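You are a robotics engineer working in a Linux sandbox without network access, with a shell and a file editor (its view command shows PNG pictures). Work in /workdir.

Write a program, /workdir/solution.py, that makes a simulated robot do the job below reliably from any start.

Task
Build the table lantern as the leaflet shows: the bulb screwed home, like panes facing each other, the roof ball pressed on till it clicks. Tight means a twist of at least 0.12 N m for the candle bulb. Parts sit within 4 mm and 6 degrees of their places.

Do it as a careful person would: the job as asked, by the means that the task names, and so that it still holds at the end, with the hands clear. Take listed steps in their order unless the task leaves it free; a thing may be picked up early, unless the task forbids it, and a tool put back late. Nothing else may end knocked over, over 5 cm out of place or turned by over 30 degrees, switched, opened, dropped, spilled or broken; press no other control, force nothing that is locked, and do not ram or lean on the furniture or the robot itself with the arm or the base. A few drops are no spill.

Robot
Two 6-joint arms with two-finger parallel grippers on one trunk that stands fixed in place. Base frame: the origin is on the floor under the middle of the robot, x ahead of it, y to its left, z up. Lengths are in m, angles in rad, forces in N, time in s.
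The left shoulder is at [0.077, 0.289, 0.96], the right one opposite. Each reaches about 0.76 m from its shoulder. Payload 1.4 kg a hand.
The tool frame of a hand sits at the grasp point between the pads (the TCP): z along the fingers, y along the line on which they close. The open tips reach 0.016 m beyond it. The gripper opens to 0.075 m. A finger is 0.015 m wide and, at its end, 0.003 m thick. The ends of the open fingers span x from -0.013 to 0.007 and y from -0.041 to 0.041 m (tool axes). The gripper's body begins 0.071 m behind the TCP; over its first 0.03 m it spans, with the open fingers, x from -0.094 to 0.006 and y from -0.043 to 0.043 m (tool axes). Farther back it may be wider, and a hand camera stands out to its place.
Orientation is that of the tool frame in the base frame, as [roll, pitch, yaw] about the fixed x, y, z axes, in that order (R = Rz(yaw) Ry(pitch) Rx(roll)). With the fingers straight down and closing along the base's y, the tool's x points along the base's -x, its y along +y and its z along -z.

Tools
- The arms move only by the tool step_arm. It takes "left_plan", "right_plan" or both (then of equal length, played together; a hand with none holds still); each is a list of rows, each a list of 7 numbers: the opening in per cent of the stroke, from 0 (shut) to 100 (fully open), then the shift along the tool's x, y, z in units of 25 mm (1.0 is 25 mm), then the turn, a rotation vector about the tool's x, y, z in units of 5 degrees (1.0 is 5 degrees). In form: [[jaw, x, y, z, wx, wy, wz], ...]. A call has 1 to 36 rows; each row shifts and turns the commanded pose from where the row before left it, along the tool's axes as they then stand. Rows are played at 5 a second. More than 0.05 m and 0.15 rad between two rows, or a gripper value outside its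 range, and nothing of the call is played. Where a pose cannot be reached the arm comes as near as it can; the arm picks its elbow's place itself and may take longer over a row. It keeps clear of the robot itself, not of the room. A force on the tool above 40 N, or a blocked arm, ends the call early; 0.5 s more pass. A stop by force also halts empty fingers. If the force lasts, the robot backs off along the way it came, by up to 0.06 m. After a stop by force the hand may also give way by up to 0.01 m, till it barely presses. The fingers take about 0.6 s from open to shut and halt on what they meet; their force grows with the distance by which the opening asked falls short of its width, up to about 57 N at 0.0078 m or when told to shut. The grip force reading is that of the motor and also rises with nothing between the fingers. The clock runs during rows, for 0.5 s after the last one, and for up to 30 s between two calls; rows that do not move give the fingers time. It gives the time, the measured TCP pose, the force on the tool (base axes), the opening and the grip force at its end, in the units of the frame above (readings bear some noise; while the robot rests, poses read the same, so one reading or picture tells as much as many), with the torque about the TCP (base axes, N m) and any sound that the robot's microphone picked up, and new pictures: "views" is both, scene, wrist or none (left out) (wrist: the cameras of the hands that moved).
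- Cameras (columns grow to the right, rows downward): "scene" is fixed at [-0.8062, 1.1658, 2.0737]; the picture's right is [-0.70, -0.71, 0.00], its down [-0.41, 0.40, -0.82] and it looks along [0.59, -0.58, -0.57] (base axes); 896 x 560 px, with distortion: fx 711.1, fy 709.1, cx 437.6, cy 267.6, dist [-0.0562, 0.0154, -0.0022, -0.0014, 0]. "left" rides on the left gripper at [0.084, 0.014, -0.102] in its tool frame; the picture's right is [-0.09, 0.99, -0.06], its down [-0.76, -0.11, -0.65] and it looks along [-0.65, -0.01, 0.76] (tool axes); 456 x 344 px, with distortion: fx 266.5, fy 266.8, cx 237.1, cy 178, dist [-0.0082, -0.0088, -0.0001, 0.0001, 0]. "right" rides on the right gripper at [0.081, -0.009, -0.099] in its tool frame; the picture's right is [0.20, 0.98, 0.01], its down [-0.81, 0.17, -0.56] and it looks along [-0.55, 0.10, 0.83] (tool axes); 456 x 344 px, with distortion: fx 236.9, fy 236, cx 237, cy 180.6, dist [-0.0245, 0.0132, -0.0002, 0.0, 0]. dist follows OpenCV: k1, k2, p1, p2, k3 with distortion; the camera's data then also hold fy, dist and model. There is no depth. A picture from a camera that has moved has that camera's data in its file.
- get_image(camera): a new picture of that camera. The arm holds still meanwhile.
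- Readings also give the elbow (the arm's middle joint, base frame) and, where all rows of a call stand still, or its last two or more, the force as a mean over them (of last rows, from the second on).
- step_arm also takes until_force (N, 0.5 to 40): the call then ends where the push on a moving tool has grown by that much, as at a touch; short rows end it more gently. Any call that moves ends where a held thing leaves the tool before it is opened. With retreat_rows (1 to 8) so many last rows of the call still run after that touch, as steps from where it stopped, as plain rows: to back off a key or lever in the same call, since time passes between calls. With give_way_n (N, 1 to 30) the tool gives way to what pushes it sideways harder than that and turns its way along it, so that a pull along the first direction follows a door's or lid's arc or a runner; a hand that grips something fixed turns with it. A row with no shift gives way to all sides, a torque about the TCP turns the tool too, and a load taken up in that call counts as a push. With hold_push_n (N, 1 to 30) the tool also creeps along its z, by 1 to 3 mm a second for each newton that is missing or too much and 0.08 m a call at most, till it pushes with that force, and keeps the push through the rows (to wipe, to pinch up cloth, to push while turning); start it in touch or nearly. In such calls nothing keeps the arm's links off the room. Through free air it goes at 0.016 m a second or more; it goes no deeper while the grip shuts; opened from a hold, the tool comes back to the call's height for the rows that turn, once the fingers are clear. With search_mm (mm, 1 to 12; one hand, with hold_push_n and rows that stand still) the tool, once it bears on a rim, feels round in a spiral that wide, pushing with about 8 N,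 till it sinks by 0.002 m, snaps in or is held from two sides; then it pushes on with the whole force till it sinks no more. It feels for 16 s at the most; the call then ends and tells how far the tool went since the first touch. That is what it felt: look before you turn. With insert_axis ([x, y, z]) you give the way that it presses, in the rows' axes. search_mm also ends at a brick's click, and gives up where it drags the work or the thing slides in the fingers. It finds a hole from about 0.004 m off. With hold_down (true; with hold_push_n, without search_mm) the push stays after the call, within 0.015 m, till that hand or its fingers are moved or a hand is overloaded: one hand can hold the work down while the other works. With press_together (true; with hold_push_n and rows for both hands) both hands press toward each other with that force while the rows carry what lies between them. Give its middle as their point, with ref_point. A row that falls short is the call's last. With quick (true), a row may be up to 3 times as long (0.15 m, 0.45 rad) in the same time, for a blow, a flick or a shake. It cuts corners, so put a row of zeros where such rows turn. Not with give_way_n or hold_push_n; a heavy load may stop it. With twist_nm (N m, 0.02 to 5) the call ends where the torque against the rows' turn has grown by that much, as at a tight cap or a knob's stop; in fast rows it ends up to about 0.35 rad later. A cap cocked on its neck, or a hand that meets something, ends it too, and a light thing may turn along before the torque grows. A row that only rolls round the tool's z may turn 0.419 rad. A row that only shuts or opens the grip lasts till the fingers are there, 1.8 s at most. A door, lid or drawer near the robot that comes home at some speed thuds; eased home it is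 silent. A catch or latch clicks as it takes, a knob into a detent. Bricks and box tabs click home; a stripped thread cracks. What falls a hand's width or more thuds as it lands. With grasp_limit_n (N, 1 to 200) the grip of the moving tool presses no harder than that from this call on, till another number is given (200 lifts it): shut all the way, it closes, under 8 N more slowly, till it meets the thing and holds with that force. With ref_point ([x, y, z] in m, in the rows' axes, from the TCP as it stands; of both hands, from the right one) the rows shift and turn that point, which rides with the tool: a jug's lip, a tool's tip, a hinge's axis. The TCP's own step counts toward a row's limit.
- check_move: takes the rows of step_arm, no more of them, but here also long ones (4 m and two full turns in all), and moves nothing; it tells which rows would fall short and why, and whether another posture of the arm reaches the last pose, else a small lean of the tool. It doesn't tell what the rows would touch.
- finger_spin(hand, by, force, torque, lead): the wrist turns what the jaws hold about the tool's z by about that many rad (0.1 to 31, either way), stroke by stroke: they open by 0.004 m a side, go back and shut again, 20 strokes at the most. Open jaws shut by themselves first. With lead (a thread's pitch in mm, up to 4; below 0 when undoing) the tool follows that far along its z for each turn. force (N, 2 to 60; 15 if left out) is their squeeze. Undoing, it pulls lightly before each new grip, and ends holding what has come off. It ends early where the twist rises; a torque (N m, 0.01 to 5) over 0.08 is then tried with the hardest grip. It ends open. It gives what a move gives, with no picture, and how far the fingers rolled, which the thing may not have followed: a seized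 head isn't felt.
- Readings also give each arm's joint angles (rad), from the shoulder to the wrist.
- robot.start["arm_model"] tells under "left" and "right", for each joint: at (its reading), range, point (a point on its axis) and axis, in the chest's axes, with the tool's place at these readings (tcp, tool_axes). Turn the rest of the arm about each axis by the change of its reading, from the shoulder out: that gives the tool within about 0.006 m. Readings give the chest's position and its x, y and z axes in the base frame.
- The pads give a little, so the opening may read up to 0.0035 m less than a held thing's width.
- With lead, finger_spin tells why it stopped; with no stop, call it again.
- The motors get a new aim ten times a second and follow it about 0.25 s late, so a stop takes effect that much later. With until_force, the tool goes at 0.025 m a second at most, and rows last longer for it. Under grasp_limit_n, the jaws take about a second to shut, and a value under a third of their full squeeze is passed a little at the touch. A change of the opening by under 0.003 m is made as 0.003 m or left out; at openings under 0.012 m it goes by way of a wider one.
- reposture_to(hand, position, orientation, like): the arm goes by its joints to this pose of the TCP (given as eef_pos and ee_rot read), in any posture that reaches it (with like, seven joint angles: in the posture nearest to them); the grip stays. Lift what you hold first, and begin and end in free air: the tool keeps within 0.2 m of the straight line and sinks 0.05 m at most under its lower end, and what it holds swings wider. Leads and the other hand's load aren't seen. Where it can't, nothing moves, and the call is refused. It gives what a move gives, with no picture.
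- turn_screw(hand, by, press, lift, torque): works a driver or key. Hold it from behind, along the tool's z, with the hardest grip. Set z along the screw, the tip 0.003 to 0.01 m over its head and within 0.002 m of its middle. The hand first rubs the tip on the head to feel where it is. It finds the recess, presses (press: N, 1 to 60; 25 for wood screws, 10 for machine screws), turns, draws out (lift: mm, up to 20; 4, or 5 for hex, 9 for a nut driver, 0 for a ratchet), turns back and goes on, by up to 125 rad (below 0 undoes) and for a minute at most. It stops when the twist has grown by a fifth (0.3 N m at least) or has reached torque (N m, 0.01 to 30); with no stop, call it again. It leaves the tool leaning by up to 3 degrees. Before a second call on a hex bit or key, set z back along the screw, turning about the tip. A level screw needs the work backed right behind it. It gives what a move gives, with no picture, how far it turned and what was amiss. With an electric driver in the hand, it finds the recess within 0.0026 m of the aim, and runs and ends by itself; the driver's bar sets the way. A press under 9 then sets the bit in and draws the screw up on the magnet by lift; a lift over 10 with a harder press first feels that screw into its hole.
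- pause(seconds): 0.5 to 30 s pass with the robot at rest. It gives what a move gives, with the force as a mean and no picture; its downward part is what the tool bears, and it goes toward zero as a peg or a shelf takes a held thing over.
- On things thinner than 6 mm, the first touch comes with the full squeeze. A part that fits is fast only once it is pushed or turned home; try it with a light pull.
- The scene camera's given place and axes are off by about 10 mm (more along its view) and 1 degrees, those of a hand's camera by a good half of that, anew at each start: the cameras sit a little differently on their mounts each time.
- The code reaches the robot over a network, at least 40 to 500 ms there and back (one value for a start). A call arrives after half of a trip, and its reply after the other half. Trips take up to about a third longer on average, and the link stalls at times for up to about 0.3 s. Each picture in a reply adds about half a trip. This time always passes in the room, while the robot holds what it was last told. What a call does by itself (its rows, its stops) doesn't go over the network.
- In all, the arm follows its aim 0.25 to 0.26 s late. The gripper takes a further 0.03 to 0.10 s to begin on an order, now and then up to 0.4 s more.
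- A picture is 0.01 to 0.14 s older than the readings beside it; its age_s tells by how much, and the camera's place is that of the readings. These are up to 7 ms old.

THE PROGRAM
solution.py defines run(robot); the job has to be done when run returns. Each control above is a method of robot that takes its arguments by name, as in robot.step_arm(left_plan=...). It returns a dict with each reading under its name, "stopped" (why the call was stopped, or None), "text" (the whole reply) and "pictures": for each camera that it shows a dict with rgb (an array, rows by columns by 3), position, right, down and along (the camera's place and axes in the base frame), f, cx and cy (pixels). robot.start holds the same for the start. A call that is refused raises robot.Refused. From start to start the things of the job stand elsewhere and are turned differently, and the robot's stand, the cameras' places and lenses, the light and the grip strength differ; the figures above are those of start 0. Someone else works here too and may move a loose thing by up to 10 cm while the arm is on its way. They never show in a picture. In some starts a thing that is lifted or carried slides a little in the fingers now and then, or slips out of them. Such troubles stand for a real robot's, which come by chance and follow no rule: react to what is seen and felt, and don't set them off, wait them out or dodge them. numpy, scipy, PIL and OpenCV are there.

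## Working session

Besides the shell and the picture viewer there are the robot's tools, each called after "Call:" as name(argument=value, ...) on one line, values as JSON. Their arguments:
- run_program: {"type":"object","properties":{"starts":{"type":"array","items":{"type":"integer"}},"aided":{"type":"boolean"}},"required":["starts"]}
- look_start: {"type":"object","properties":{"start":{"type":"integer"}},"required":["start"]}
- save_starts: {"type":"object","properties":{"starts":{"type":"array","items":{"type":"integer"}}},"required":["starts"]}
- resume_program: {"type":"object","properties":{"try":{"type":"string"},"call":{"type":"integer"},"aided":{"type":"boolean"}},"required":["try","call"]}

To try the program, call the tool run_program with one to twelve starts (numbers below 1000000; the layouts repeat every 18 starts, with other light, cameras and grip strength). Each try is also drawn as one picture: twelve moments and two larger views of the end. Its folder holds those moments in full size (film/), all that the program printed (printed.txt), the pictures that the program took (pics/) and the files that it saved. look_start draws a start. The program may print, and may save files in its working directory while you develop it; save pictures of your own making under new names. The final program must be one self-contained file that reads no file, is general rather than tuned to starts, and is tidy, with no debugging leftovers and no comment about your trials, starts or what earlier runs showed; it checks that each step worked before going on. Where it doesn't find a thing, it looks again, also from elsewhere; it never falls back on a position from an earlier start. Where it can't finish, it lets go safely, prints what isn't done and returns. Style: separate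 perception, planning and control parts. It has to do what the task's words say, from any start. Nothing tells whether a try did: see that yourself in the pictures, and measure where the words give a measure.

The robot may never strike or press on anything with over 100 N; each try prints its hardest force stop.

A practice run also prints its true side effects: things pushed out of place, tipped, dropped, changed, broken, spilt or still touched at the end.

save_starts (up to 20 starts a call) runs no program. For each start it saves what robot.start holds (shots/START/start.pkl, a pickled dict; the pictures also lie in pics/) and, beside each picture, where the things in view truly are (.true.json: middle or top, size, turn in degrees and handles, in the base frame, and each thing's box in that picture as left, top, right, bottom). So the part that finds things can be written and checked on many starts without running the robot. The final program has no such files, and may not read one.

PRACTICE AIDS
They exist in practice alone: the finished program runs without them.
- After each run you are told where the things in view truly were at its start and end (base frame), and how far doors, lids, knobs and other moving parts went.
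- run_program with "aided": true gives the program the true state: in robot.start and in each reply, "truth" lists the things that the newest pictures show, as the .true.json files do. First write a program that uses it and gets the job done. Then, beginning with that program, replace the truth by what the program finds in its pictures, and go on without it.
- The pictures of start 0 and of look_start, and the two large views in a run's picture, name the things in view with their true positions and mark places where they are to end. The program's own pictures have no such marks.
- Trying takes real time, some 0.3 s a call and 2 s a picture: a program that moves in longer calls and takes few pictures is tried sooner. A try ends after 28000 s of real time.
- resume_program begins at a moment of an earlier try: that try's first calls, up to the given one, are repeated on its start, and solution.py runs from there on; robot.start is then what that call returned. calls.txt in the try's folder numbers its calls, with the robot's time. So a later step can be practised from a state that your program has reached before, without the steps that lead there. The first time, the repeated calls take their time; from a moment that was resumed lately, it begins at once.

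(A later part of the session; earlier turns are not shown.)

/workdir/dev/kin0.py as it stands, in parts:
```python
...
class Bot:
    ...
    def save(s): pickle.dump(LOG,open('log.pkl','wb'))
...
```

Call:
run_program(starts=[1800,1802,1804,1806,1808,1809,1810,1812,1814,1815,1816,1817])

```text
start 1800: the program ran to its end; ended at 1586 s after 613 calls; force stops 0; side effects: none; picture: runs/039_start1800/film.png
truly, at the start (base frame, m): lantern plinth middle [0.515, 0.046, 0.767], turned -87.0 degrees; grooved post middle [0.29, 0.185, 0.814], turned -81.0 degrees; grooved post middle [0.335, 0.191, 0.814], turned 9.0 degrees; grooved post middle [0.381, 0.198, 0.814], turned -171.0 degrees; grooved post middle [0.426, 0.205, 0.814], turned -81.0 degrees; lantern pane middle [0.414, -0.176, 0.799], turned -81.0 degrees; lantern pane middle [0.459, -0.169, 0.799], turned -81.0 degrees; lantern pane middle [0.499, -0.163, 0.799], turned -81.0 degrees; lantern pane middle [0.533, -0.158, 0.799], turned -81.0 degrees; top frame middle [0.337, -0.049, 0.745], turned -75.0 degrees; copper roof middle [0.332, -0.208, 0.768], turned -73.0 degrees; candle bulb middle [0.23, 0.176, 0.788], turned 99.0 degrees; roof ball middle [0.544, -0.073, 0.748], turned -45.0 degrees; brass foot cup middle [0.466, -0.509, 0.745], turned -66.0 degrees; glazed ball middle [0.481, -0.382, 0.761], turned -35.0 degrees; black neck sleeve middle [0.447, -0.311, 0.746], turned -115.0 degrees
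truly, at the end (base frame, m): lantern plinth middle [0.321, 0.025, 0.767], turned -84.0 degrees; grooved post middle [0.376, -0.019, 0.822], turned -85.0 degrees; grooved post middle [0.276, -0.029, 0.822], turned -175.0 degrees; lantern pane middle [0.326, -0.024, 0.825], turned -175.0 degrees; top frame middle [0.321, 0.026, 0.887], turned -84.0 degrees; copper roof middle [0.321, 0.025, 0.916], turned -174.0 degrees; roof ball middle [0.321, 0.025, 0.952], turned -90.0 degrees; glazed ball middle [0.481, -0.382, 0.761], turned -35.0 degrees; black neck sleeve middle [0.447, -0.311, 0.746], turned -115.0 degrees; brass foot cup middle [0.466, -0.509, 0.745], turned -66.0 degrees; brass-footed lampholder middle [0.582, -0.503, 0.76], turned 94.0 degrees; bulb packet middle [0.523, 0.606, 0.756], turned -8.0 degrees; maple barrel middle [0.561, -0.621, 0.751], turned -74.0 degrees; white spares box lid flap middle [0.488, 0.685, 0.74], turned to 0.0 degrees (shut 90.0, open 0.0)
truly, parts that move: white spares box lid flap turns from 90 (shut) to 0 (open) degrees: 0 at the start, 0 to 0 on the way, 0 at the end
The lantern is built.

start 1802: the program ran to its end; ended at 1701 s after 615 calls; force stops 0; side effects: none; picture: runs/039_start1802/film.png
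truly, at the start (base frame, m): lantern plinth middle [0.577, -0.071, 0.763], turned -132.0 degrees; grooved post middle [0.429, 0.093, 0.812], turned -97.0 degrees; grooved post middle [0.477, 0.087, 0.812], turned -7.0 degrees; grooved post middle [0.524, 0.081, 0.812], turned 173.0 degrees; grooved post middle [0.572, 0.075, 0.812], turned -97.0 degrees; lantern pane middle [0.575, -0.303, 0.796], turned -97.0 degrees; lantern pane middle [0.498, -0.294, 0.796], turned -97.0 degrees; lantern pane middle [0.539, -0.299, 0.796], turned -97.0 degrees; lantern pane middle [0.45, -0.288, 0.796], turned -97.0 degrees; top frame middle [0.363, -0.071, 0.739], turned -93.0 degrees; copper roof middle [0.359, -0.271, 0.764], turned -101.0 degrees; candle bulb middle [0.367, 0.101, 0.785], turned 83.0 degrees; roof ball middle [0.487, 0.206, 0.743], turned -121.0 degrees
truly, at the end (base frame, m): lantern plinth middle [0.374, -0.055, 0.763], turned -97.0 degrees; grooved post middle [0.42, -0.113, 0.82], turned -97.0 degrees; grooved post middle [0.33, 0.003, 0.82], turned 83.0 degrees; grooved post middle [0.316, -0.1, 0.82], turned 173.0 degrees; lantern pane middle [0.324, -0.048, 0.823], turned -97.0 degrees; lantern pane middle [0.369, -0.106, 0.823], turned 173.0 degrees; lantern pane middle [0.381, -0.003, 0.823], turned 173.0 degrees; top frame middle [0.375, -0.055, 0.888], turned 83.0 degrees; copper roof middle [0.374, -0.055, 0.918], turned -97.0 degrees; roof ball middle [0.374, -0.055, 0.955], turned 66.0 degrees; glazed ball middle [0.468, -0.505, 0.756], turned -125.0 degrees; black neck sleeve middle [0.542, -0.439, 0.74], turned -139.0 degrees; brass foot cup middle [0.424, -0.619, 0.738], turned -129.0 degrees; linen shade middle [0.634, -0.523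, 0.779], turned -40.0 degrees; brass-footed lampholder middle [0.582, -0.636, 0.755], turned 43.0 degrees
screwing the bulb home: the bulb turns without getting tight
The lantern is built.

start 1804: the program ran to its end; ended at 1775 s after 591 calls; force stops 0; side effects: none; picture: runs/039_start1804/film.png
truly, at the start (base frame, m): lantern plinth middle [0.528, 0.042, 0.769], turned -56.0 degrees; grooved post middle [0.329, 0.145, 0.819], turned -85.0 degrees; grooved post middle [0.378, 0.15, 0.819], turned 5.0 degrees; grooved post middle [0.428, 0.155, 0.819], turned -175.0 degrees; grooved post middle [0.477, 0.159, 0.819], turned -85.0 degrees; lantern pane middle [0.481, -0.217, 0.803], turned 95.0 degrees; lantern pane middle [0.524, -0.213, 0.803], turned -85.0 degrees; lantern pane middle [0.431, -0.222, 0.803], turned 95.0 degrees; lantern pane middle [0.561, -0.209, 0.803], turned -85.0 degrees; top frame middle [0.306, 0.013, 0.744], turned -87.0 degrees; copper roof middle [0.325, -0.171, 0.77], turned -93.0 degrees; candle bulb middle [0.264, 0.139, 0.791], turned 95.0 degrees; roof ball middle [0.614, -0.252, 0.748], turned -112.0 degrees; glazed ball middle [0.463, -0.466, 0.761], turned -120.0 degrees; black neck sleeve middle [0.452, -0.339, 0.745], turned -106.0 degrees; brass foot cup middle [0.482, -0.578, 0.743], turned -78.0 degrees
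truly, at the end (base frame, m): lantern plinth middle [0.317, 0.006, 0.769], turned -83.0 degrees; top frame middle [0.318, 0.007, 0.898], turned -173.0 degrees; copper roof middle [0.318, 0.008, 0.93], turned -83.0 degrees; roof ball middle [0.318, 0.008, 0.968], turned -81.0 degrees; glazed ball middle [0.463, -0.466, 0.761], turned -120.0 degrees; black neck sleeve middle [0.452, -0.339, 0.745], turned -106.0 degrees; brass foot cup middle [0.482, -0.578, 0.743], turned -78.0 degrees; bulb packet middle [0.596, 0.524, 0.755], turned 51.0 degrees; maple barrel middle [0.482, -0.657, 0.751], turned -31.0 degrees; brass-footed lampholder middle [0.585, -0.573, 0.76], turned 133.0 degrees; white spares box right lid wing middle [0.431, 0.701, 0.739], turned to 0.0 degrees (shut 90.0, open 0.0); white spares box lid flap middle [0.557, 0.635, 0.739], turned to 0.0 degrees (shut 90.0, open 0.0); linen shade middle [0.701, -0.385, 0.785], turned -43.0 degrees
truly, parts that move: white spares box right lid wing turns from 90 (shut) to 0 (open) degrees: 0 at the start, 0 to 0 on the way, 0 at the end; white spares box lid flap turns from 90 (shut) to 0 (open) degrees: 0 at the start, 0 to 0 on the way, 0 at the end
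The lantern is built.

start 1806: the program ran to its end; ended at 1829 s after 668 calls; force stops 0; side effects: none; picture: runs/039_start1806/film.png
truly, at the start (base frame, m): lantern plinth middle [0.549, 0.097, 0.763], turned -77.0 degrees; grooved post middle [0.33, 0.203, 0.813], turned -82.0 degrees; grooved post middle [0.379, 0.21, 0.813], turned 8.0 degrees; grooved post middle [0.428, 0.217, 0.813], turned -172.0 degrees; grooved post middle [0.477, 0.225, 0.813], turned -82.0 degrees; lantern pane middle [0.58, -0.139, 0.797], turned -82.0 degrees; lantern pane middle [0.544, -0.145, 0.797], turned -82.0 degrees; lantern pane middle [0.501, -0.151, 0.797], turned -82.0 degrees; lantern pane middle [0.452, -0.158, 0.797], turned -82.0 degrees; top frame middle [0.348, 0.087, 0.738], turned -73.0 degrees; copper roof middle [0.319, -0.153, 0.764], turned 94.0 degrees; candle bulb middle [0.266, 0.193, 0.785], turned 98.0 degrees; glazed ball middle [0.488, -0.416, 0.755], turned -126.0 degrees; brass foot cup middle [0.534, -0.514, 0.738], turned -83.0 degrees; black neck sleeve middle [0.526, -0.282, 0.739], turned -27.0 degrees; maple barrel middle [0.561, -0.604, 0.747], turned -97.0 degrees
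truly, at the end (base frame, m): lantern plinth middle [0.341, 0.045, 0.763], turned 98.0 degrees; grooved post middle [0.402, -0.001, 0.821], turned -82.0 degrees; grooved post middle [0.281, 0.09, 0.821], turned 98.0 degrees; grooved post middle [0.295, -0.016, 0.821], turned -172.0 degrees; lantern pane middle [0.347, -0.008, 0.825], turned -172.0 degrees; lantern pane middle [0.288, 0.038, 0.825], turned -82.0 degrees; top frame middle [0.341, 0.044, 0.892], turned 98.0 degrees; copper roof middle [0.342, 0.045, 0.923], turned 8.0 degrees; roof ball middle [0.342, 0.045, 0.961], turned -178.0 degrees; glazed ball middle [0.488, -0.416, 0.755], turned -126.0 degrees; black neck sleeve middle [0.526, -0.282, 0.739], turned -27.0 degrees; brass foot cup middle [0.534, -0.514, 0.738], turned -83.0 degrees; bulb packet middle [0.532, 0.579, 0.751], turned 63.0 degrees; maple barrel middle [0.561, -0.604, 0.747], turned -97.0 degrees; brass-footed lampholder middle [0.66, -0.434, 0.753], turned 83.0 degrees
The lantern is built.

start 1808: the program ran to its end; ended at 1651 s after 569 calls; force stops 0; side effects: none; picture: runs/039_start1808/film.png
truly, at the start (base frame, m): lantern plinth middle [0.507, -0.242, 0.77], turned -54.0 degrees; grooved post middle [0.32, -0.135, 0.82], turned -76.0 degrees; grooved post middle [0.367, -0.123, 0.82], turned 14.0 degrees; grooved post middle [0.415, -0.112, 0.82], turned -166.0 degrees; grooved post middle [0.462, -0.1, 0.82], turned -76.0 degrees; lantern pane middle [0.474, -0.483, 0.804], turned -76.0 degrees; lantern pane middle [0.562, -0.462, 0.804], turned -76.0 degrees; lantern pane middle [0.521, -0.472, 0.804], turned -76.0 degrees; lantern pane middle [0.598, -0.453, 0.804], turned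 -76.0 degrees; top frame middle [0.326, -0.275, 0.746], turned -73.0 degrees; copper roof middle [0.347, -0.457, 0.771], turned 15.0 degrees; candle bulb middle [0.258, -0.149, 0.792], turned 104.0 degrees; roof ball middle [0.628, -0.172, 0.749], turned 40.0 degrees; white spares box right lid wing middle [0.341, 0.43, 0.741], turned to 0.0 degrees (shut 90.0, open 0.0); white spares box right back ear middle [0.311, 0.513, 0.741], turned to 0.0 degrees (shut 90.0, open 0.0); white spares box lid flap middle [0.476, 0.382, 0.741], turned to 0.0 degrees (shut 90.0, open 0.0)
truly, at the end (base frame, m): lantern plinth middle [0.362, -0.272, 0.77], turned -53.0 degrees; grooved post middle [0.352, -0.346, 0.828], turned -143.0 degrees; grooved post middle [0.372, -0.198, 0.828], turned 37.0 degrees; grooved post middle [0.288, -0.262, 0.828], turned 127.0 degrees; grooved post middle [0.436, -0.282, 0.828], turned -53.0 degrees; lantern pane middle [0.33, -0.231, 0.831], turned 37.0 degrees; lantern pane middle [0.32, -0.304, 0.831], turned -53.0 degrees; top frame middle [0.362, -0.273, 0.897], turned -143.0 degrees; copper roof middle [0.362, -0.274, 0.928], turned 37.0 degrees; roof ball middle [0.362, -0.274, 0.966], turned 158.0 degrees; white spares box lid middle [0.457, 0.461, 0.741], turned to 0.0 degrees (shut 90.0, open 0.0); white spares box left lid wing middle [0.574, 0.486, 0.741], turned to 0.0 degrees (shut 90.0, open 0.0); black neck sleeve middle [0.573, -0.594, 0.747], turned -109.0 degrees
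truly, parts that move: white spares box right lid wing turns from 90 (shut) to 0 (open) degrees: 0 at the start, 0 to 0 on the way, 0 at the end; white spares box right back ear turns from 90 (shut) to 0 (open) degrees: 0 at the start, 0 to 0 on the way, 0 at the end; white spares box lid flap turns from 90 (shut) to 0 (open) degrees: 0 at the start, 0 to 0 on the way, 0 at the end; white spares box lid turns from 90 (shut) to 0 (open) degrees: 0 at the start, 0 to 0 on the way, 0 at the end; white spares box back wall turns from 90 (shut) to 0 (open) degrees: -0 at the start, -0 to -0 on the way, -0 at the end; white spares box left lid wing turns from 90 (shut) to 0 (open) degrees: 0 at the start, 0 to 0 on the way, 0 at the end
setting the plinth within reach: the frame is no longer where it was
The lantern is built.

start 1809: the program ran to its end; ended at 1730 s after 653 calls; force stops 0; side effects: none; picture: runs/039_start1809/film.png
truly, at the start (base frame, m): lantern plinth middle [0.577, -0.008, 0.767], turned -122.0 degrees; grooved post middle [0.548, 0.227, 0.819], turned -137.0 degrees; grooved post middle [0.583, 0.19, 0.819], turned -47.0 degrees; grooved post middle [0.618, 0.153, 0.819], turned 133.0 degrees; grooved post middle [0.653, 0.116, 0.819], turned -137.0 degrees; lantern pane middle [0.322, -0.079, 0.802], turned -137.0 degrees; lantern pane middle [0.383, -0.144, 0.802], turned -137.0 degrees; lantern pane middle [0.352, -0.111, 0.802], turned -137.0 degrees; lantern pane middle [0.414, -0.176, 0.802], turned -137.0 degrees; top frame middle [0.46, 0.161, 0.742], turned -132.0 degrees; copper roof middle [0.249, -0.008, 0.768], turned -143.0 degrees; candle bulb middle [0.502, 0.276, 0.79], turned 43.0 degrees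; roof ball middle [0.49, -0.154, 0.745], turned -129.0 degrees; linen shade middle [0.349, -0.425, 0.78], turned 176.0 degrees; brass-footed lampholder middle [0.199, -0.409, 0.755], turned -9.0 degrees; glazed ball middle [0.202, -0.32, 0.758], turned -161.0 degrees
truly, at the end (base frame, m): lantern plinth middle [0.411, 0.109, 0.767], turned -156.0 degrees; grooved post middle [0.484, 0.082, 0.827], turned -66.0 degrees; grooved post middle [0.438, 0.182, 0.827], turned 25.0 degrees; grooved post middle [0.338, 0.136, 0.827], turned 115.0 degrees; lantern pane middle [0.388, 0.159, 0.831], turned -155.0 degrees; lantern pane middle [0.461, 0.132, 0.831], turned -66.0 degrees; top frame middle [0.411, 0.11, 0.9], turned 114.0 degrees; copper roof middle [0.411, 0.109, 0.932], turned 114.0 degrees; roof ball middle [0.411, 0.109, 0.972], turned -137.0 degrees; linen shade middle [0.349, -0.425, 0.78], turned 176.0 degrees; brass-footed lampholder middle [0.199, -0.409, 0.755], turned -9.0 degrees; glazed ball middle [0.202, -0.32, 0.758], turned -161.0 degrees; black neck sleeve middle [0.254, -0.283, 0.742], turned -145.0 degrees; leaflet middle [0.327, -0.724, 0.868], turned -137.0 degrees; round lamp foot middle [0.115, -0.566, 0.826], turned -174.0 degrees
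The lantern is built.

start 1810: the program ran to its end; ended at 1922 s after 681 calls; force stops 0; side effects: none; picture: runs/039_start1810/film.png
truly, at the start (base frame, m): lantern plinth middle [0.566, -0.036, 0.759], turned -17.0 degrees; grooved post middle [0.56, 0.204, 0.806], turned -136.0 degrees; grooved post middle [0.593, 0.17, 0.806], turned -46.0 degrees; grooved post middle [0.625, 0.137, 0.806], turned 134.0 degrees; grooved post middle [0.658, 0.104, 0.806], turned -136.0 degrees; lantern pane middle [0.402, -0.17, 0.791], turned 44.0 degrees; lantern pane middle [0.373, -0.141, 0.791], turned -136.0 degrees; lantern pane middle [0.426, -0.195, 0.791], turned 44.0 degrees; lantern pane middle [0.341, -0.108, 0.791], turned -136.0 degrees; top frame middle [0.468, 0.127, 0.736], turned -40.0 degrees; copper roof middle [0.254, -0.03, 0.76], turned -137.0 degrees; candle bulb middle [0.518, 0.247, 0.78], turned 44.0 degrees; roof ball middle [0.49, -0.354, 0.74], turned -105.0 degrees; black neck sleeve middle [0.321, -0.273, 0.737], turned -170.0 degrees; glazed ball middle [0.168, -0.292, 0.751], turned -83.0 degrees; linen shade middle [0.348, -0.394, 0.776], turned -176.0 degrees
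truly, at the end (base frame, m): lantern plinth middle [0.399, 0.055, 0.759], turned -91.0 degrees; grooved post middle [0.45, 0.105, 0.814], turned -1.0 degrees; grooved post middle [0.35, 0.106, 0.814], turned 89.0 degrees; grooved post middle [0.449, 0.005, 0.814], turned -91.0 degrees; lantern pane middle [0.4, 0.105, 0.817], turned 0.0 degrees; lantern pane middle [0.45, 0.056, 0.817], turned 89.0 degrees; top frame middle [0.4, 0.056, 0.88], turned 90.0 degrees; copper roof middle [0.401, 0.055, 0.91], turned 179.0 degrees; roof ball middle [0.401, 0.055, 0.946], turned 137.0 degrees; linen shade middle [0.348, -0.394, 0.776], turned -176.0 degrees; brass-footed lampholder middle [0.233, -0.422, 0.753], turned 45.0 degrees; black neck sleeve middle [0.321, -0.273, 0.737], turned -170.0 degrees; glazed ball middle [0.168, -0.292, 0.751], turned -83.0 degrees; brass foot cup middle [0.142, -0.402, 0.737], turned -105.0 degrees; leaflet middle [0.349, -0.715, 0.863], turned -131.0 degrees; round lamp foot middle [0.137, -0.567, 0.832], turned -146.0 degrees
The lantern is built.

start 1812: the program ran to its end; ended at 1687 s after 663 calls; force stops 0; side effects: none; picture: runs/039_start1812/film.png
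truly, at the start (base frame, m): lantern plinth middle [0.536, -0.225, 0.762], turned 126.0 degrees; grooved post middle [0.583, 0.059, 0.81], turned -149.0 degrees; grooved post middle [0.607, 0.018, 0.81], turned -59.0 degrees; grooved post middle [0.632, -0.023, 0.81], turned 121.0 degrees; grooved post middle [0.656, -0.064, 0.81], turned -149.0 degrees; lantern pane middle [0.32, -0.233, 0.795], turned 31.0 degrees; lantern pane middle [0.36, -0.3, 0.795], turned 31.0 degrees; lantern pane middle [0.296, -0.192, 0.795], turned 31.0 degrees; lantern pane middle [0.342, -0.269, 0.795], turned 31.0 degrees; top frame middle [0.398, -0.041, 0.738], turned -36.0 degrees; copper roof middle [0.222, -0.104, 0.763], turned -149.0 degrees; candle bulb middle [0.551, 0.112, 0.784], turned 31.0 degrees; roof ball middle [0.439, -0.31, 0.742], turned -84.0 degrees; black neck sleeve middle [0.219, -0.336, 0.739], turned -122.0 degrees; glazed ball middle [0.12, -0.382, 0.754], turned -152.0 degrees; linen shade middle [0.194, -0.515, 0.779], turned -131.0 degrees
truly, at the end (base frame, m): lantern plinth middle [0.391, -0.053, 0.762], turned 166.0 degrees; grooved post middle [0.428, -0.116, 0.818], turned -104.0 degrees; grooved post middle [0.454, -0.016, 0.818], turned -14.0 degrees; grooved post middle [0.353, 0.01, 0.818], turned 76.0 degrees; lantern pane middle [0.403, -0.003, 0.822], turned -14.0 degrees; lantern pane middle [0.442, -0.067, 0.822], turned 76.0 degrees; top frame middle [0.391, -0.053, 0.886], turned 76.0 degrees; copper roof middle [0.391, -0.053, 0.917], turned 77.0 degrees; roof ball middle [0.391, -0.053, 0.954], turned -85.0 degrees; linen shade middle [0.194, -0.515, 0.779], turned -131.0 degrees; black neck sleeve middle [0.219, -0.336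, 0.739], turned -122.0 degrees; glazed ball middle [0.12, -0.382, 0.754], turned -152.0 degrees; leaflet middle [0.723, -0.349, 0.865], turned -146.0 degrees
The lantern is built.

start 1814: the program ran to its end; ended at 1650 s after 633 calls; force stops 0; side effects: none; picture: runs/039_start1814/film.png
truly, at the start (base frame, m): lantern plinth middle [0.504, 0.065, 0.773], turned -158.0 degrees; grooved post middle [0.34, 0.168, 0.821], turned -88.0 degrees; grooved post middle [0.387, 0.17, 0.821], turned 2.0 degrees; grooved post middle [0.434, 0.172, 0.821], turned -178.0 degrees; grooved post middle [0.481, 0.174, 0.821], turned -88.0 degrees; lantern pane middle [0.553, -0.199, 0.805], turned 92.0 degrees; lantern pane middle [0.511, -0.2, 0.805], turned -88.0 degrees; lantern pane middle [0.47, -0.202, 0.805], turned -88.0 degrees; lantern pane middle [0.424, -0.204, 0.805], turned 92.0 degrees; top frame middle [0.319, 0.049, 0.75], turned -87.0 degrees; copper roof middle [0.331, -0.2, 0.774], turned -75.0 degrees; candle bulb middle [0.278, 0.165, 0.794], turned 92.0 degrees; roof ball middle [0.576, -0.093, 0.753], turned -43.0 degrees; glazed ball middle [0.435, -0.417, 0.764], turned -74.0 degrees; black neck sleeve middle [0.518, -0.359, 0.75], turned -38.0 degrees; brass-footed lampholder middle [0.549, -0.498, 0.765], turned 57.0 degrees
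truly, at the end (base frame, m): lantern plinth middle [0.332, -0.024, 0.773], turned -180.0 degrees; grooved post middle [0.384, -0.074, 0.828], turned -90.0 degrees; grooved post middle [0.281, 0.027, 0.828], turned 90.0 degrees; grooved post middle [0.282, -0.075, 0.828], turned -180.0 degrees; lantern pane middle [0.333, -0.074, 0.832], turned 0.0 degrees; top frame middle [0.332, -0.023, 0.896], turned 1.0 degrees; copper roof middle [0.332, -0.023, 0.925], turned -89.0 degrees; roof ball middle [0.332, -0.023, 0.962], turned -90.0 degrees; glazed ball middle [0.435, -0.417, 0.764], turned -74.0 degrees; black neck sleeve middle [0.518, -0.359, 0.75], turned -38.0 degrees; brass-footed lampholder middle [0.549, -0.498, 0.765], turned 57.0 degrees; bulb packet middle [0.538, 0.554, 0.763], turned -52.0 degrees; brass foot cup middle [0.537, -0.569, 0.75], turned -50.0 degrees; linen shade middle [0.654, -0.454, 0.788], turned -145.0 degrees; maple barrel middle [0.512, -0.64, 0.756], turned -117.0 degrees
truly, parts that move: white spares box right lid wing turns from 90 (shut) to 0 (open) degrees: 0 at the start, 0 to 0 on the way, 0 at the end
The lantern is built.

start 1815: the program ran to its end; ended at 1634 s after 586 calls; force stops 0; side effects: none; picture: runs/039_start1815/film.png
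truly, at the start (base frame, m): lantern plinth middle [0.51, -0.034, 0.772], turned 160.0 degrees; grooved post middle [0.325, 0.136, 0.825], turned -88.0 degrees; grooved post middle [0.376, 0.138, 0.825], turned 2.0 degrees; grooved post middle [0.428, 0.14, 0.825], turned -178.0 degrees; grooved post middle [0.479, 0.142, 0.825], turned -88.0 degrees; lantern pane middle [0.406, -0.236, 0.808], turned -88.0 degrees; lantern pane middle [0.502, -0.232, 0.808], turned -88.0 degrees; lantern pane middle [0.457, -0.234, 0.808], turned -88.0 degrees; lantern pane middle [0.541, -0.23, 0.808], turned -88.0 degrees; top frame middle [0.302, 0.001, 0.747], turned -175.0 degrees; copper roof middle [0.299, -0.202, 0.773], turned 24.0 degrees; candle bulb middle [0.257, 0.133, 0.796], turned 92.0 degrees; roof ball middle [0.615, -0.183, 0.751], turned -37.0 degrees; bulb packet middle [0.534, 0.531, 0.758], turned -28.0 degrees; black neck sleeve middle [0.505, -0.424, 0.748], turned -128.0 degrees; glazed ball middle [0.419, -0.48, 0.762], turned -39.0 degrees
truly, at the end (base frame, m): lantern plinth middle [0.302, -0.02, 0.772], turned 179.0 degrees; grooved post middle [0.357, -0.077, 0.834], turned -91.0 degrees; grooved post middle [0.245, -0.074, 0.834], turned 179.0 degrees; lantern pane middle [0.3, -0.075, 0.837], turned 179.0 degrees; top frame middle [0.303, -0.019, 0.907], turned -1.0 degrees; copper roof middle [0.303, -0.018, 0.94], turned -2.0 degrees; roof ball middle [0.303, -0.018, 0.98], turned -108.0 degrees; glazed ball middle [0.419, -0.48, 0.762], turned -39.0 degrees; black neck sleeve middle [0.505, -0.424, 0.748], turned -128.0 degrees; brass foot cup middle [0.458, -0.559, 0.746], turned -63.0 degrees; bulb packet middle [0.534, 0.531,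 0.758], turned -28.0 degrees; brass-footed lampholder middle [0.569, -0.514, 0.76], turned 75.0 degrees; maple barrel middle [0.519, -0.629, 0.754], turned -35.0 degrees; linen shade middle [0.67, -0.395, 0.788], turned -64.0 degrees; white spares box right lid wing middle [0.458, 0.686, 0.742], turned to 0.0 degrees (shut 90.0, open 0.0); white spares box lid flap middle [0.581, 0.613, 0.742], turned to 0.0 degrees (shut 90.0, open 0.0)
truly, parts that move: white spares box right lid wing turns from 90 (shut) to 0 (open) degrees: 0 at the start, 0 to 0 on the way, 0 at the end; white spares box lid flap turns from 90 (shut) to 0 (open) degrees: 0 at the start, 0 to 0 on the way, 0 at the end
The lantern is built.

start 1816: the program ran to its end; ended at 1727 s after 605 calls; force stops 0; side effects: none; picture: runs/039_start1816/film.png
truly, at the start (base frame, m): lantern plinth middle [0.488, -0.131, 0.77], turned -26.0 degrees; grooved post middle [0.356, 0.065, 0.816], turned -98.0 degrees; grooved post middle [0.4, 0.059, 0.816], turned -8.0 degrees; grooved post middle [0.444, 0.053, 0.816], turned 172.0 degrees; grooved post middle [0.488, 0.047, 0.816], turned -98.0 degrees; lantern pane middle [0.458, -0.327, 0.801], turned -98.0 degrees; lantern pane middle [0.419, -0.322, 0.801], turned -98.0 degrees; lantern pane middle [0.496, -0.332, 0.801], turned -98.0 degrees; lantern pane middle [0.381, -0.316, 0.801], turned -98.0 degrees; top frame middle [0.301, -0.082, 0.748], turned -110.0 degrees; copper roof middle [0.278, -0.246, 0.771], turned -102.0 degrees; candle bulb middle [0.298, 0.073, 0.791], turned 82.0 degrees; roof ball middle [0.465, -0.013, 0.751], turned -123.0 degrees; black neck sleeve middle [0.369, -0.437, 0.749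], turned -88.0 degrees; brass foot cup middle [0.346, -0.607, 0.749], turned -85.0 degrees; glazed ball middle [0.432, -0.546, 0.765], turned -59.0 degrees
truly, at the end (base frame, m): lantern plinth middle [0.311, -0.052, 0.77], turned -5.0 degrees; grooved post middle [0.364, -0.009, 0.823], turned -6.0 degrees; grooved post middle [0.268, 0.0, 0.823], turned 84.0 degrees; grooved post middle [0.259, -0.096, 0.823], turned 175.0 degrees; lantern pane middle [0.264, -0.048, 0.826], turned -95.0 degrees; lantern pane middle [0.316, -0.005, 0.826], turned 175.0 degrees; top frame middle [0.311, -0.053, 0.886], turned -6.0 degrees; copper roof middle [0.311, -0.053, 0.915], turned -96.0 degrees; roof ball middle [0.311, -0.053, 0.949], turned -82.0 degrees; black neck sleeve middle [0.369, -0.437, 0.749], turned -88.0 degrees; glazed ball middle [0.432, -0.546, 0.765], turned -59.0 degrees; brass foot cup middle [0.346, -0.607, 0.749], turned -85.0 degrees; brass-footed lampholder middle [0.44, -0.672, 0.763], turned 61.0 degrees; linen shade middle [0.616, -0.56, 0.787], turned -121.0 degrees; white spares box right lid wing middle [0.576, 0.584, 0.744], turned to 0.0 degrees (shut 90.0, open 0.0); bulb packet middle [0.675, 0.394, 0.761], turned 37.0 degrees
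truly, parts that move: white spares box right lid wing turns from 90 (shut) to 0 (open) degrees: 0 at the start, 0 to 0 on the way, 0 at the end
The lantern is built.

start 1817: the program ran to its end; ended at 1843 s after 700 calls; force stops 0; side effects: none; picture: runs/039_start1817/film.png
truly, at the start (base frame, m): lantern plinth middle [0.58, 0.072, 0.763], turned 149.0 degrees; grooved post middle [0.553, 0.278, 0.814], turned -126.0 degrees; grooved post middle [0.593, 0.249, 0.814], turned -36.0 degrees; grooved post middle [0.633, 0.22, 0.814], turned 144.0 degrees; grooved post middle [0.673, 0.191, 0.814], turned -126.0 degrees; lantern pane middle [0.427, -0.094, 0.797], turned 54.0 degrees; lantern pane middle [0.387, -0.065, 0.797], turned 54.0 degrees; lantern pane middle [0.493, -0.141, 0.797], turned 54.0 degrees; lantern pane middle [0.463, -0.119, 0.797], turned 54.0 degrees; top frame middle [0.454, 0.191, 0.739], turned -128.0 degrees; copper roof middle [0.332, 0.026, 0.764], turned -146.0 degrees; candle bulb middle [0.5, 0.317, 0.786], turned 54.0 degrees; roof ball middle [0.456, -0.216, 0.742], turned -37.0 degrees; brass-footed lampholder middle [0.299, -0.389, 0.751], turned 71.0 degrees; brass foot cup middle [0.223, -0.358, 0.738], turned -110.0 degrees; linen shade middle [0.445, -0.446, 0.778], turned -104.0 degrees
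truly, at the end (base frame, m): lantern plinth middle [0.437, 0.163, 0.763], turned 137.0 degrees; grooved post middle [0.436, 0.24, 0.822], turned 47.0 degrees; grooved post middle [0.361, 0.161, 0.822], turned 137.0 degrees; grooved post middle [0.514, 0.165, 0.822], turned -43.0 degrees; lantern pane middle [0.475, 0.202, 0.825], turned -44.0 degrees; lantern pane middle [0.398, 0.2, 0.825], turned 46.0 degrees; top frame middle [0.437, 0.164, 0.893], turned 46.0 degrees; copper roof middle [0.437, 0.165, 0.924], turned -43.0 degrees; roof ball middle [0.437, 0.165, 0.963], turned -123.0 degrees; linen shade middle [0.445, -0.446, 0.778], turned -104.0 degrees; brass-footed lampholder middle [0.299, -0.389, 0.751], turned 71.0 degrees; glazed ball middle [0.332, -0.289, 0.754], turned -148.0 degrees; brass foot cup middle [0.223, -0.358, 0.738], turned -110.0 degrees; round lamp foot middle [0.359, -0.579, 0.82], turned -169.0 degrees; black neck sleeve middle [0.349, -0.222, 0.739], turned 179.0 degrees; maple barrel middle [0.153, -0.388, 0.746], turned -93.0 degrees
setting the plinth within reach: the frame is no longer where it was
the roof: the left arm was stopped on its way: stopped in row 15 (left hand): the held thing left the tool; the commanded pose is now the measured one
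the roof: the roof slipped out of the fingers
The lantern is built.
```

```bash
cd /workdir; ls runs | tail -20; ls runs/039_start1804 runs/039_start1804/film; md5sum solution.py; wc -l solution.py
```

```text
038_start84
038_start85
038_start86
038_start87
038_start88
038_start89
038_start98
038_start99
039_start1800
039_start1802
039_start1804
039_start1806
039_start1808
039_start1809
039_start1810
039_start1812
039_start1814
039_start1815
039_start1816
039_start1817
runs/039_start1804:
calls.txt
film
film.png
pics
printed.txt
solution.py

runs/039_start1804/film:
00_0s.png
01_39s.png
02_120s.png
03_188s.png
04_266s.png
05_422s.png
06_597s.png
07_913s.png
08_1067s.png
09_1252s.png
10_1551s.png
11_1775s.png
59909eec5ddae5999e8cbc188a7dd058  solution.py
2638 solution.py
```

View /workdir/runs/039_start1804/film.png

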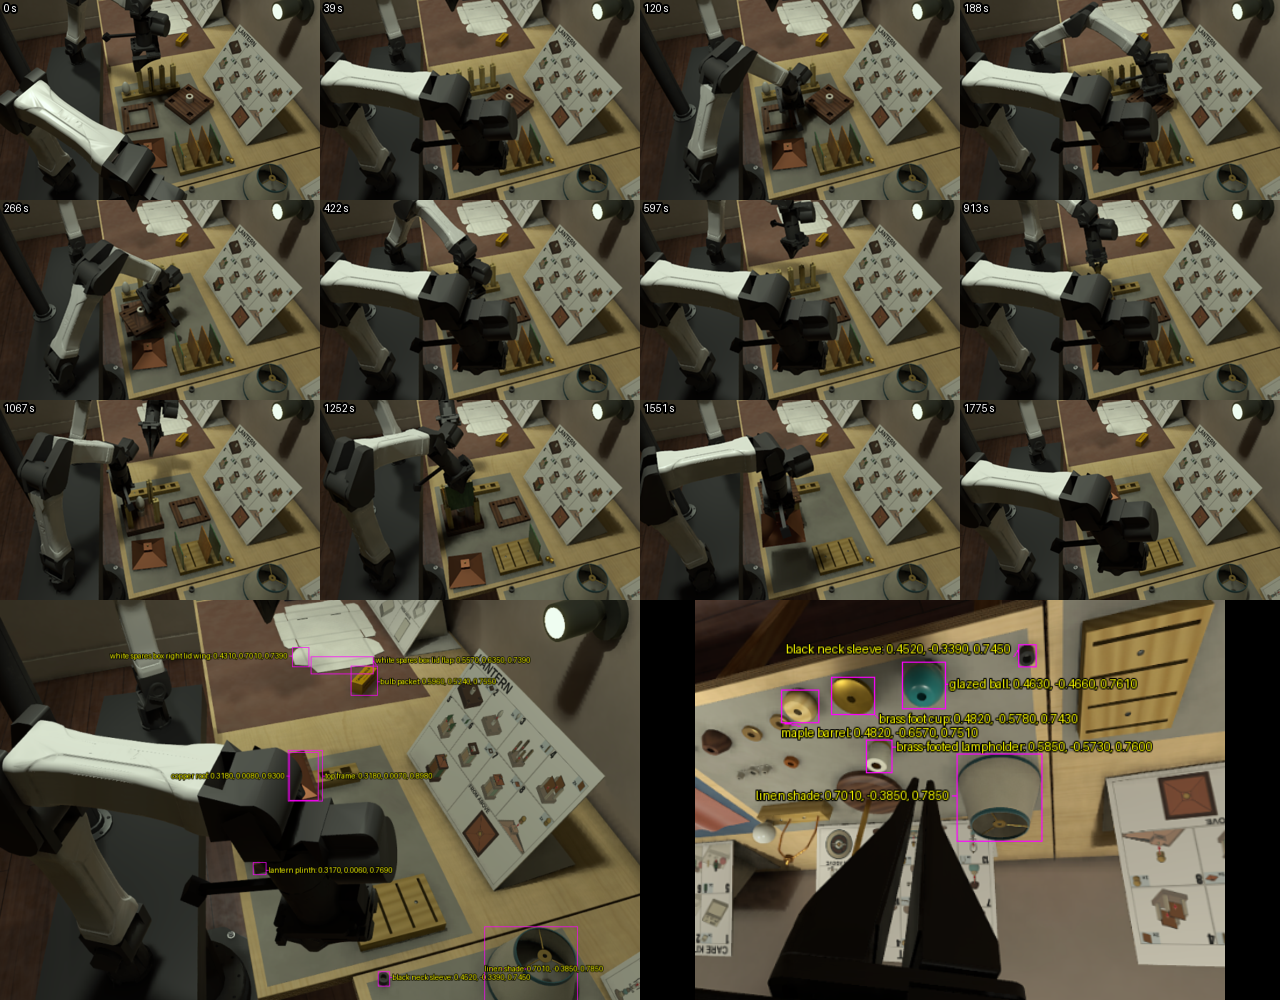

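```bash
cd /workdir; cat runs/039_start1804/printed.txt; ls runs/039_start1804/pics | tail -30; echo; cat runs/039_start1802/printed.txt
```

```text
The lantern is built.
602_right.json
602_right.png
606_right.json
606_right.png
614_right.json
614_right.png
617_right.json
617_right.png
620_left.json
620_left.png
621_left.json
621_left.png
622_right.json
622_right.png
624_right.json
624_right.png
625_left.json
625_left.png
629_right.json
629_right.png
633_right.json
633_right.png
634_left.json
634_left.png
640_left.json
640_left.png
642_left.json
642_left.png
649_left.json
649_left.png

screwing the bulb home: the bulb turns without getting tight
The lantern is built.
```

```bash
cd /workdir; cat > /tmp/sheet.py <<'E'
import sys, glob, os
from PIL import Image, ImageDraw
run=sys.argv[1]; out=sys.argv[2]; starts=sys.argv[3:]
rows=[]
for s in starts:
    d=f'runs/{run}_start{s}'
    ps=sorted(glob.glob(d+'/pics/*.png'), key=lambda p:int(os.path.basename(p).split('_')[0]))
    ps=[p for p in ps if 'scene' not in p][-3:]
    ims=[Image.open(p).convert('RGB').resize((400,302)) for p in ps]
    f=sorted(glob.glob(d+'/film/*.png'))[-1]
    im=Image.open(f).convert('RGB'); ims.append(im.resize((483,302)))
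    row=Image.new('RGB',(1683,302))
    x=0
    for i in ims: row.paste(i,(x,0)); x+=i.width
    ImageDraw.Draw(row).text((4,4),s,fill=(255,255,0))
    rows.append(row)
S=Image.new('RGB',(1683,302*len(rows)))
for k,r in enumerate(rows): S.paste(r,(0,302*k))
S.save(out)
E
python /tmp/sheet.py 039 /tmp/a.png 1800 1802 1804 1806; python /tmp/sheet.py 039 /tmp/b.png 1808 1809 1810 1812; python /tmp/sheet.py 039 /tmp/c.png 1814 1815 1816 1817
```

```text
(no output)
```

View /tmp/a.png

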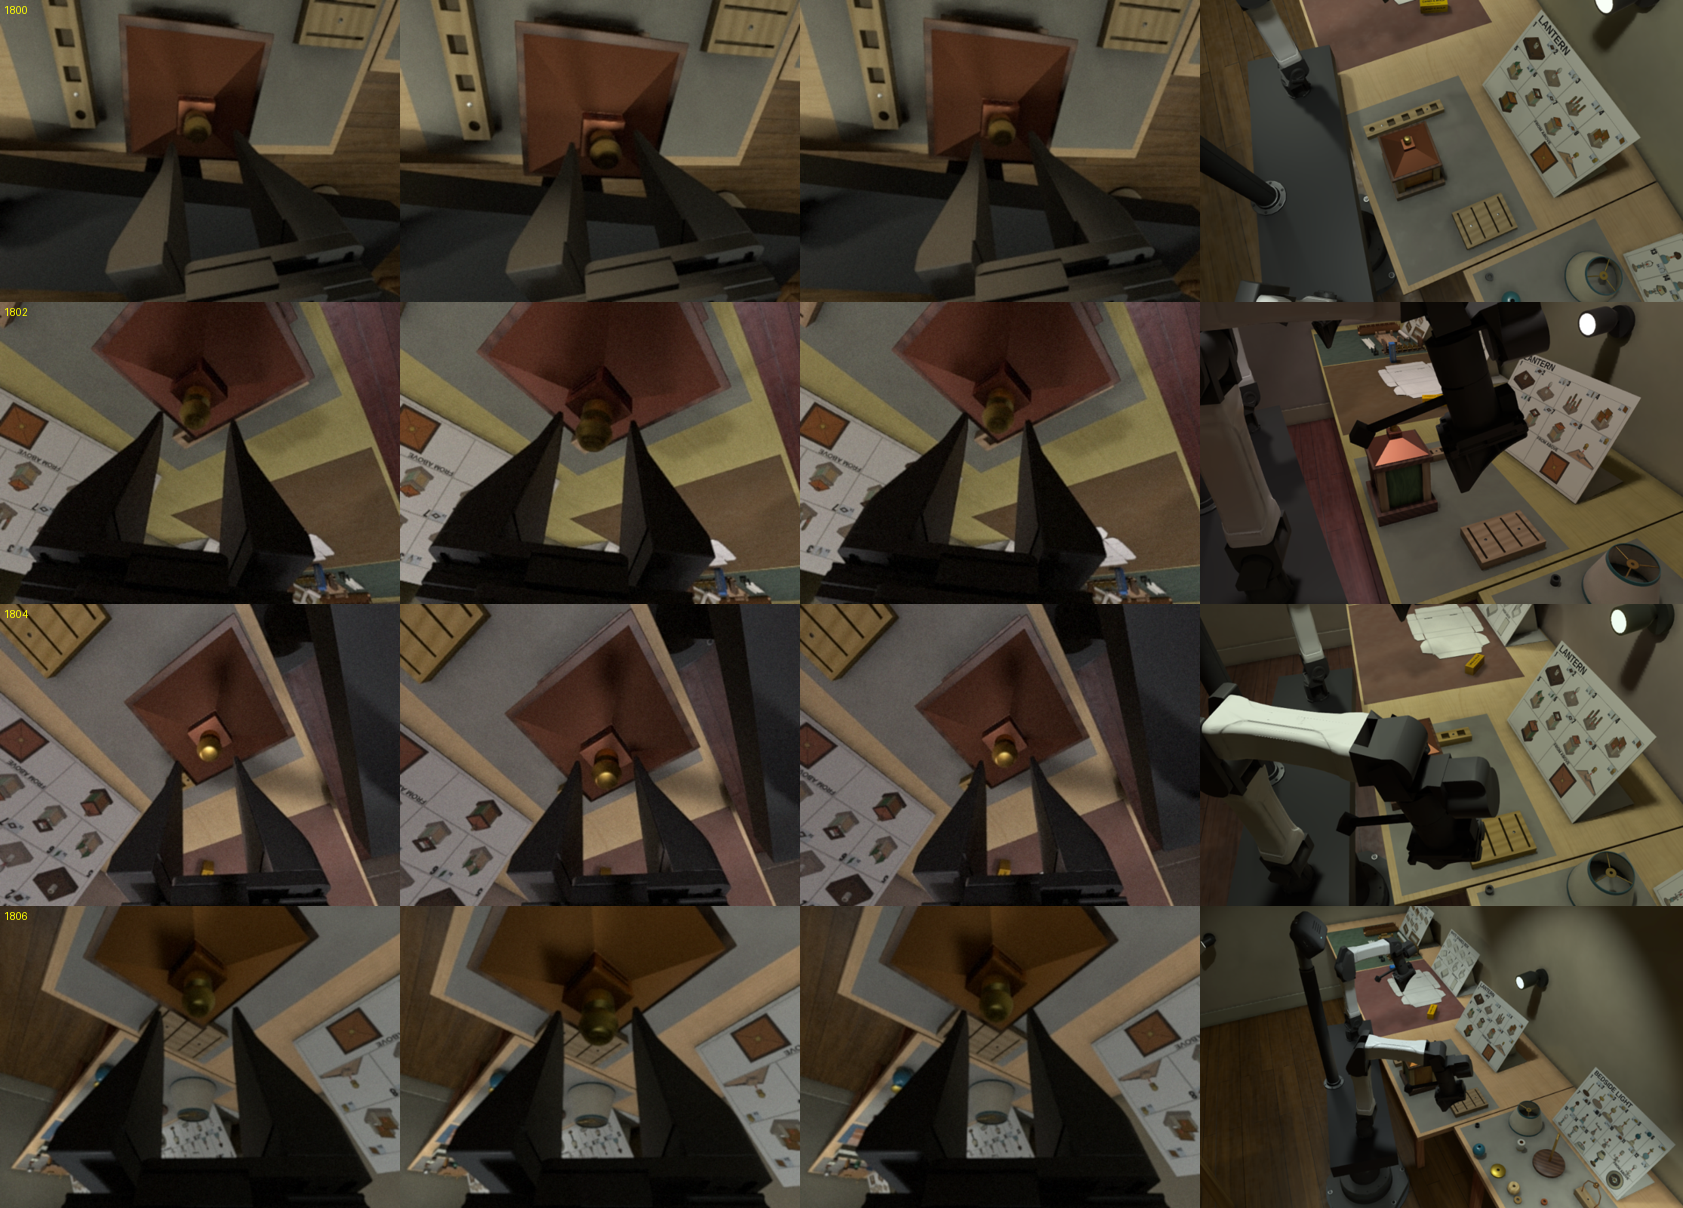

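```bash
cd /workdir; sed -n 480,560p runs/039_start1804/calls.txt | cut -c1-160; grep -n "^def \|^class \|    def " src/50*.py | head -100
```

```text
480 1459.7 s step_arm
481 1467.2 s step_arm
482 1467.7 s get_image
483 1473.0 s step_arm
484 1477.8 s step_arm
485 1478.2 s get_image
486 1482.0 s step_arm
487 1482.4 s get_image
488 1483.1 s get_image
489 1487.4 s step_arm
490 1490.8 s step_arm
491 1491.2 s get_image
492 1492.0 s get_image
493 1496.2 s step_arm
494 1498.3 s step_arm
495 1498.8 s get_image
496 1501.1 s step_arm
497 1502.8 s step_arm
498 1505.0 s step_arm
499 1505.5 s get_image
500 1506.3 s get_image
501 1512.7 s step_arm
502 1518.2 s step_arm
503 1523.7 s step_arm
504 1524.1 s get_image
505 1526.3 s step_arm
506 1528.5 s step_arm
507 1528.9 s get_image
508 1531.2 s step_arm
509 1533.2 s step_arm
510 1535.1 s step_arm
511 1537.1 s step_arm
512 1539.3 s step_arm
513 1541.1 s step_arm
514 1543.3 s step_arm
515 1543.8 s get_image
516 1551.1 s step_arm
517 1557.8 s step_arm
518 1558.2 s get_image
519 1565.4 s step_arm
520 1565.8 s get_image
521 1569.6 s step_arm
522 1570.0 s get_image
523 1570.8 s get_image
524 1575.2 s step_arm
525 1577.4 s step_arm
526 1577.9 s get_image
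527 1580.1 s step_arm
528 1581.8 s step_arm
529 1584.0 s step_arm
530 1584.6 s get_image
531 1585.2 s get_image
532 1592.1 s step_arm
533 1599.6 s step_arm
534 1606.6 s step_arm
535 1607.0 s get_image
536 1613.0 s step_arm
537 1618.2 s step_arm
538 1618.7 s get_image
539 1627.0 s step_arm
540 1627.5 s get_image
541 1643.8 s step_arm
542 1649.6 s step_arm
543 1650.2 s get_image
544 1652.5 s step_arm
545 1654.6 s step_arm
546 1656.5 s step_arm
547 1657.1 s get_image
548 1659.3 s step_arm
549 1661.3 s step_arm
550 1663.3 s step_arm
551 1665.3 s step_arm
552 1667.2 s step_arm
553 1669.3 s step_arm
554 1671.5 s step_arm
555 1672.0 s get_image
556 1679.7 s step_arm
557 1686.5 s step_arm
558 1687.0 s get_image
559 1692.9 s step_arm
560 1698.1 s step_arm
7:class Job:
12:    def __init__(self, robot):
20:    def steps(self):
32:    def run(self):
39:    def persist(self, name, step):
49:    def held(self):
52:    def take_stock(self):
68:    def put_away(self, body):
71:    def bring(self, body, goals, press=False):
94:    def set_plinth(self):
114:    def fit_next(self, kind, colour=None):
129:    def fit_bulb(self):
136:    def fit_post(self):
151:    def fit_ball(self):
162:    def clear_hands(self):
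174:def run(robot):
```

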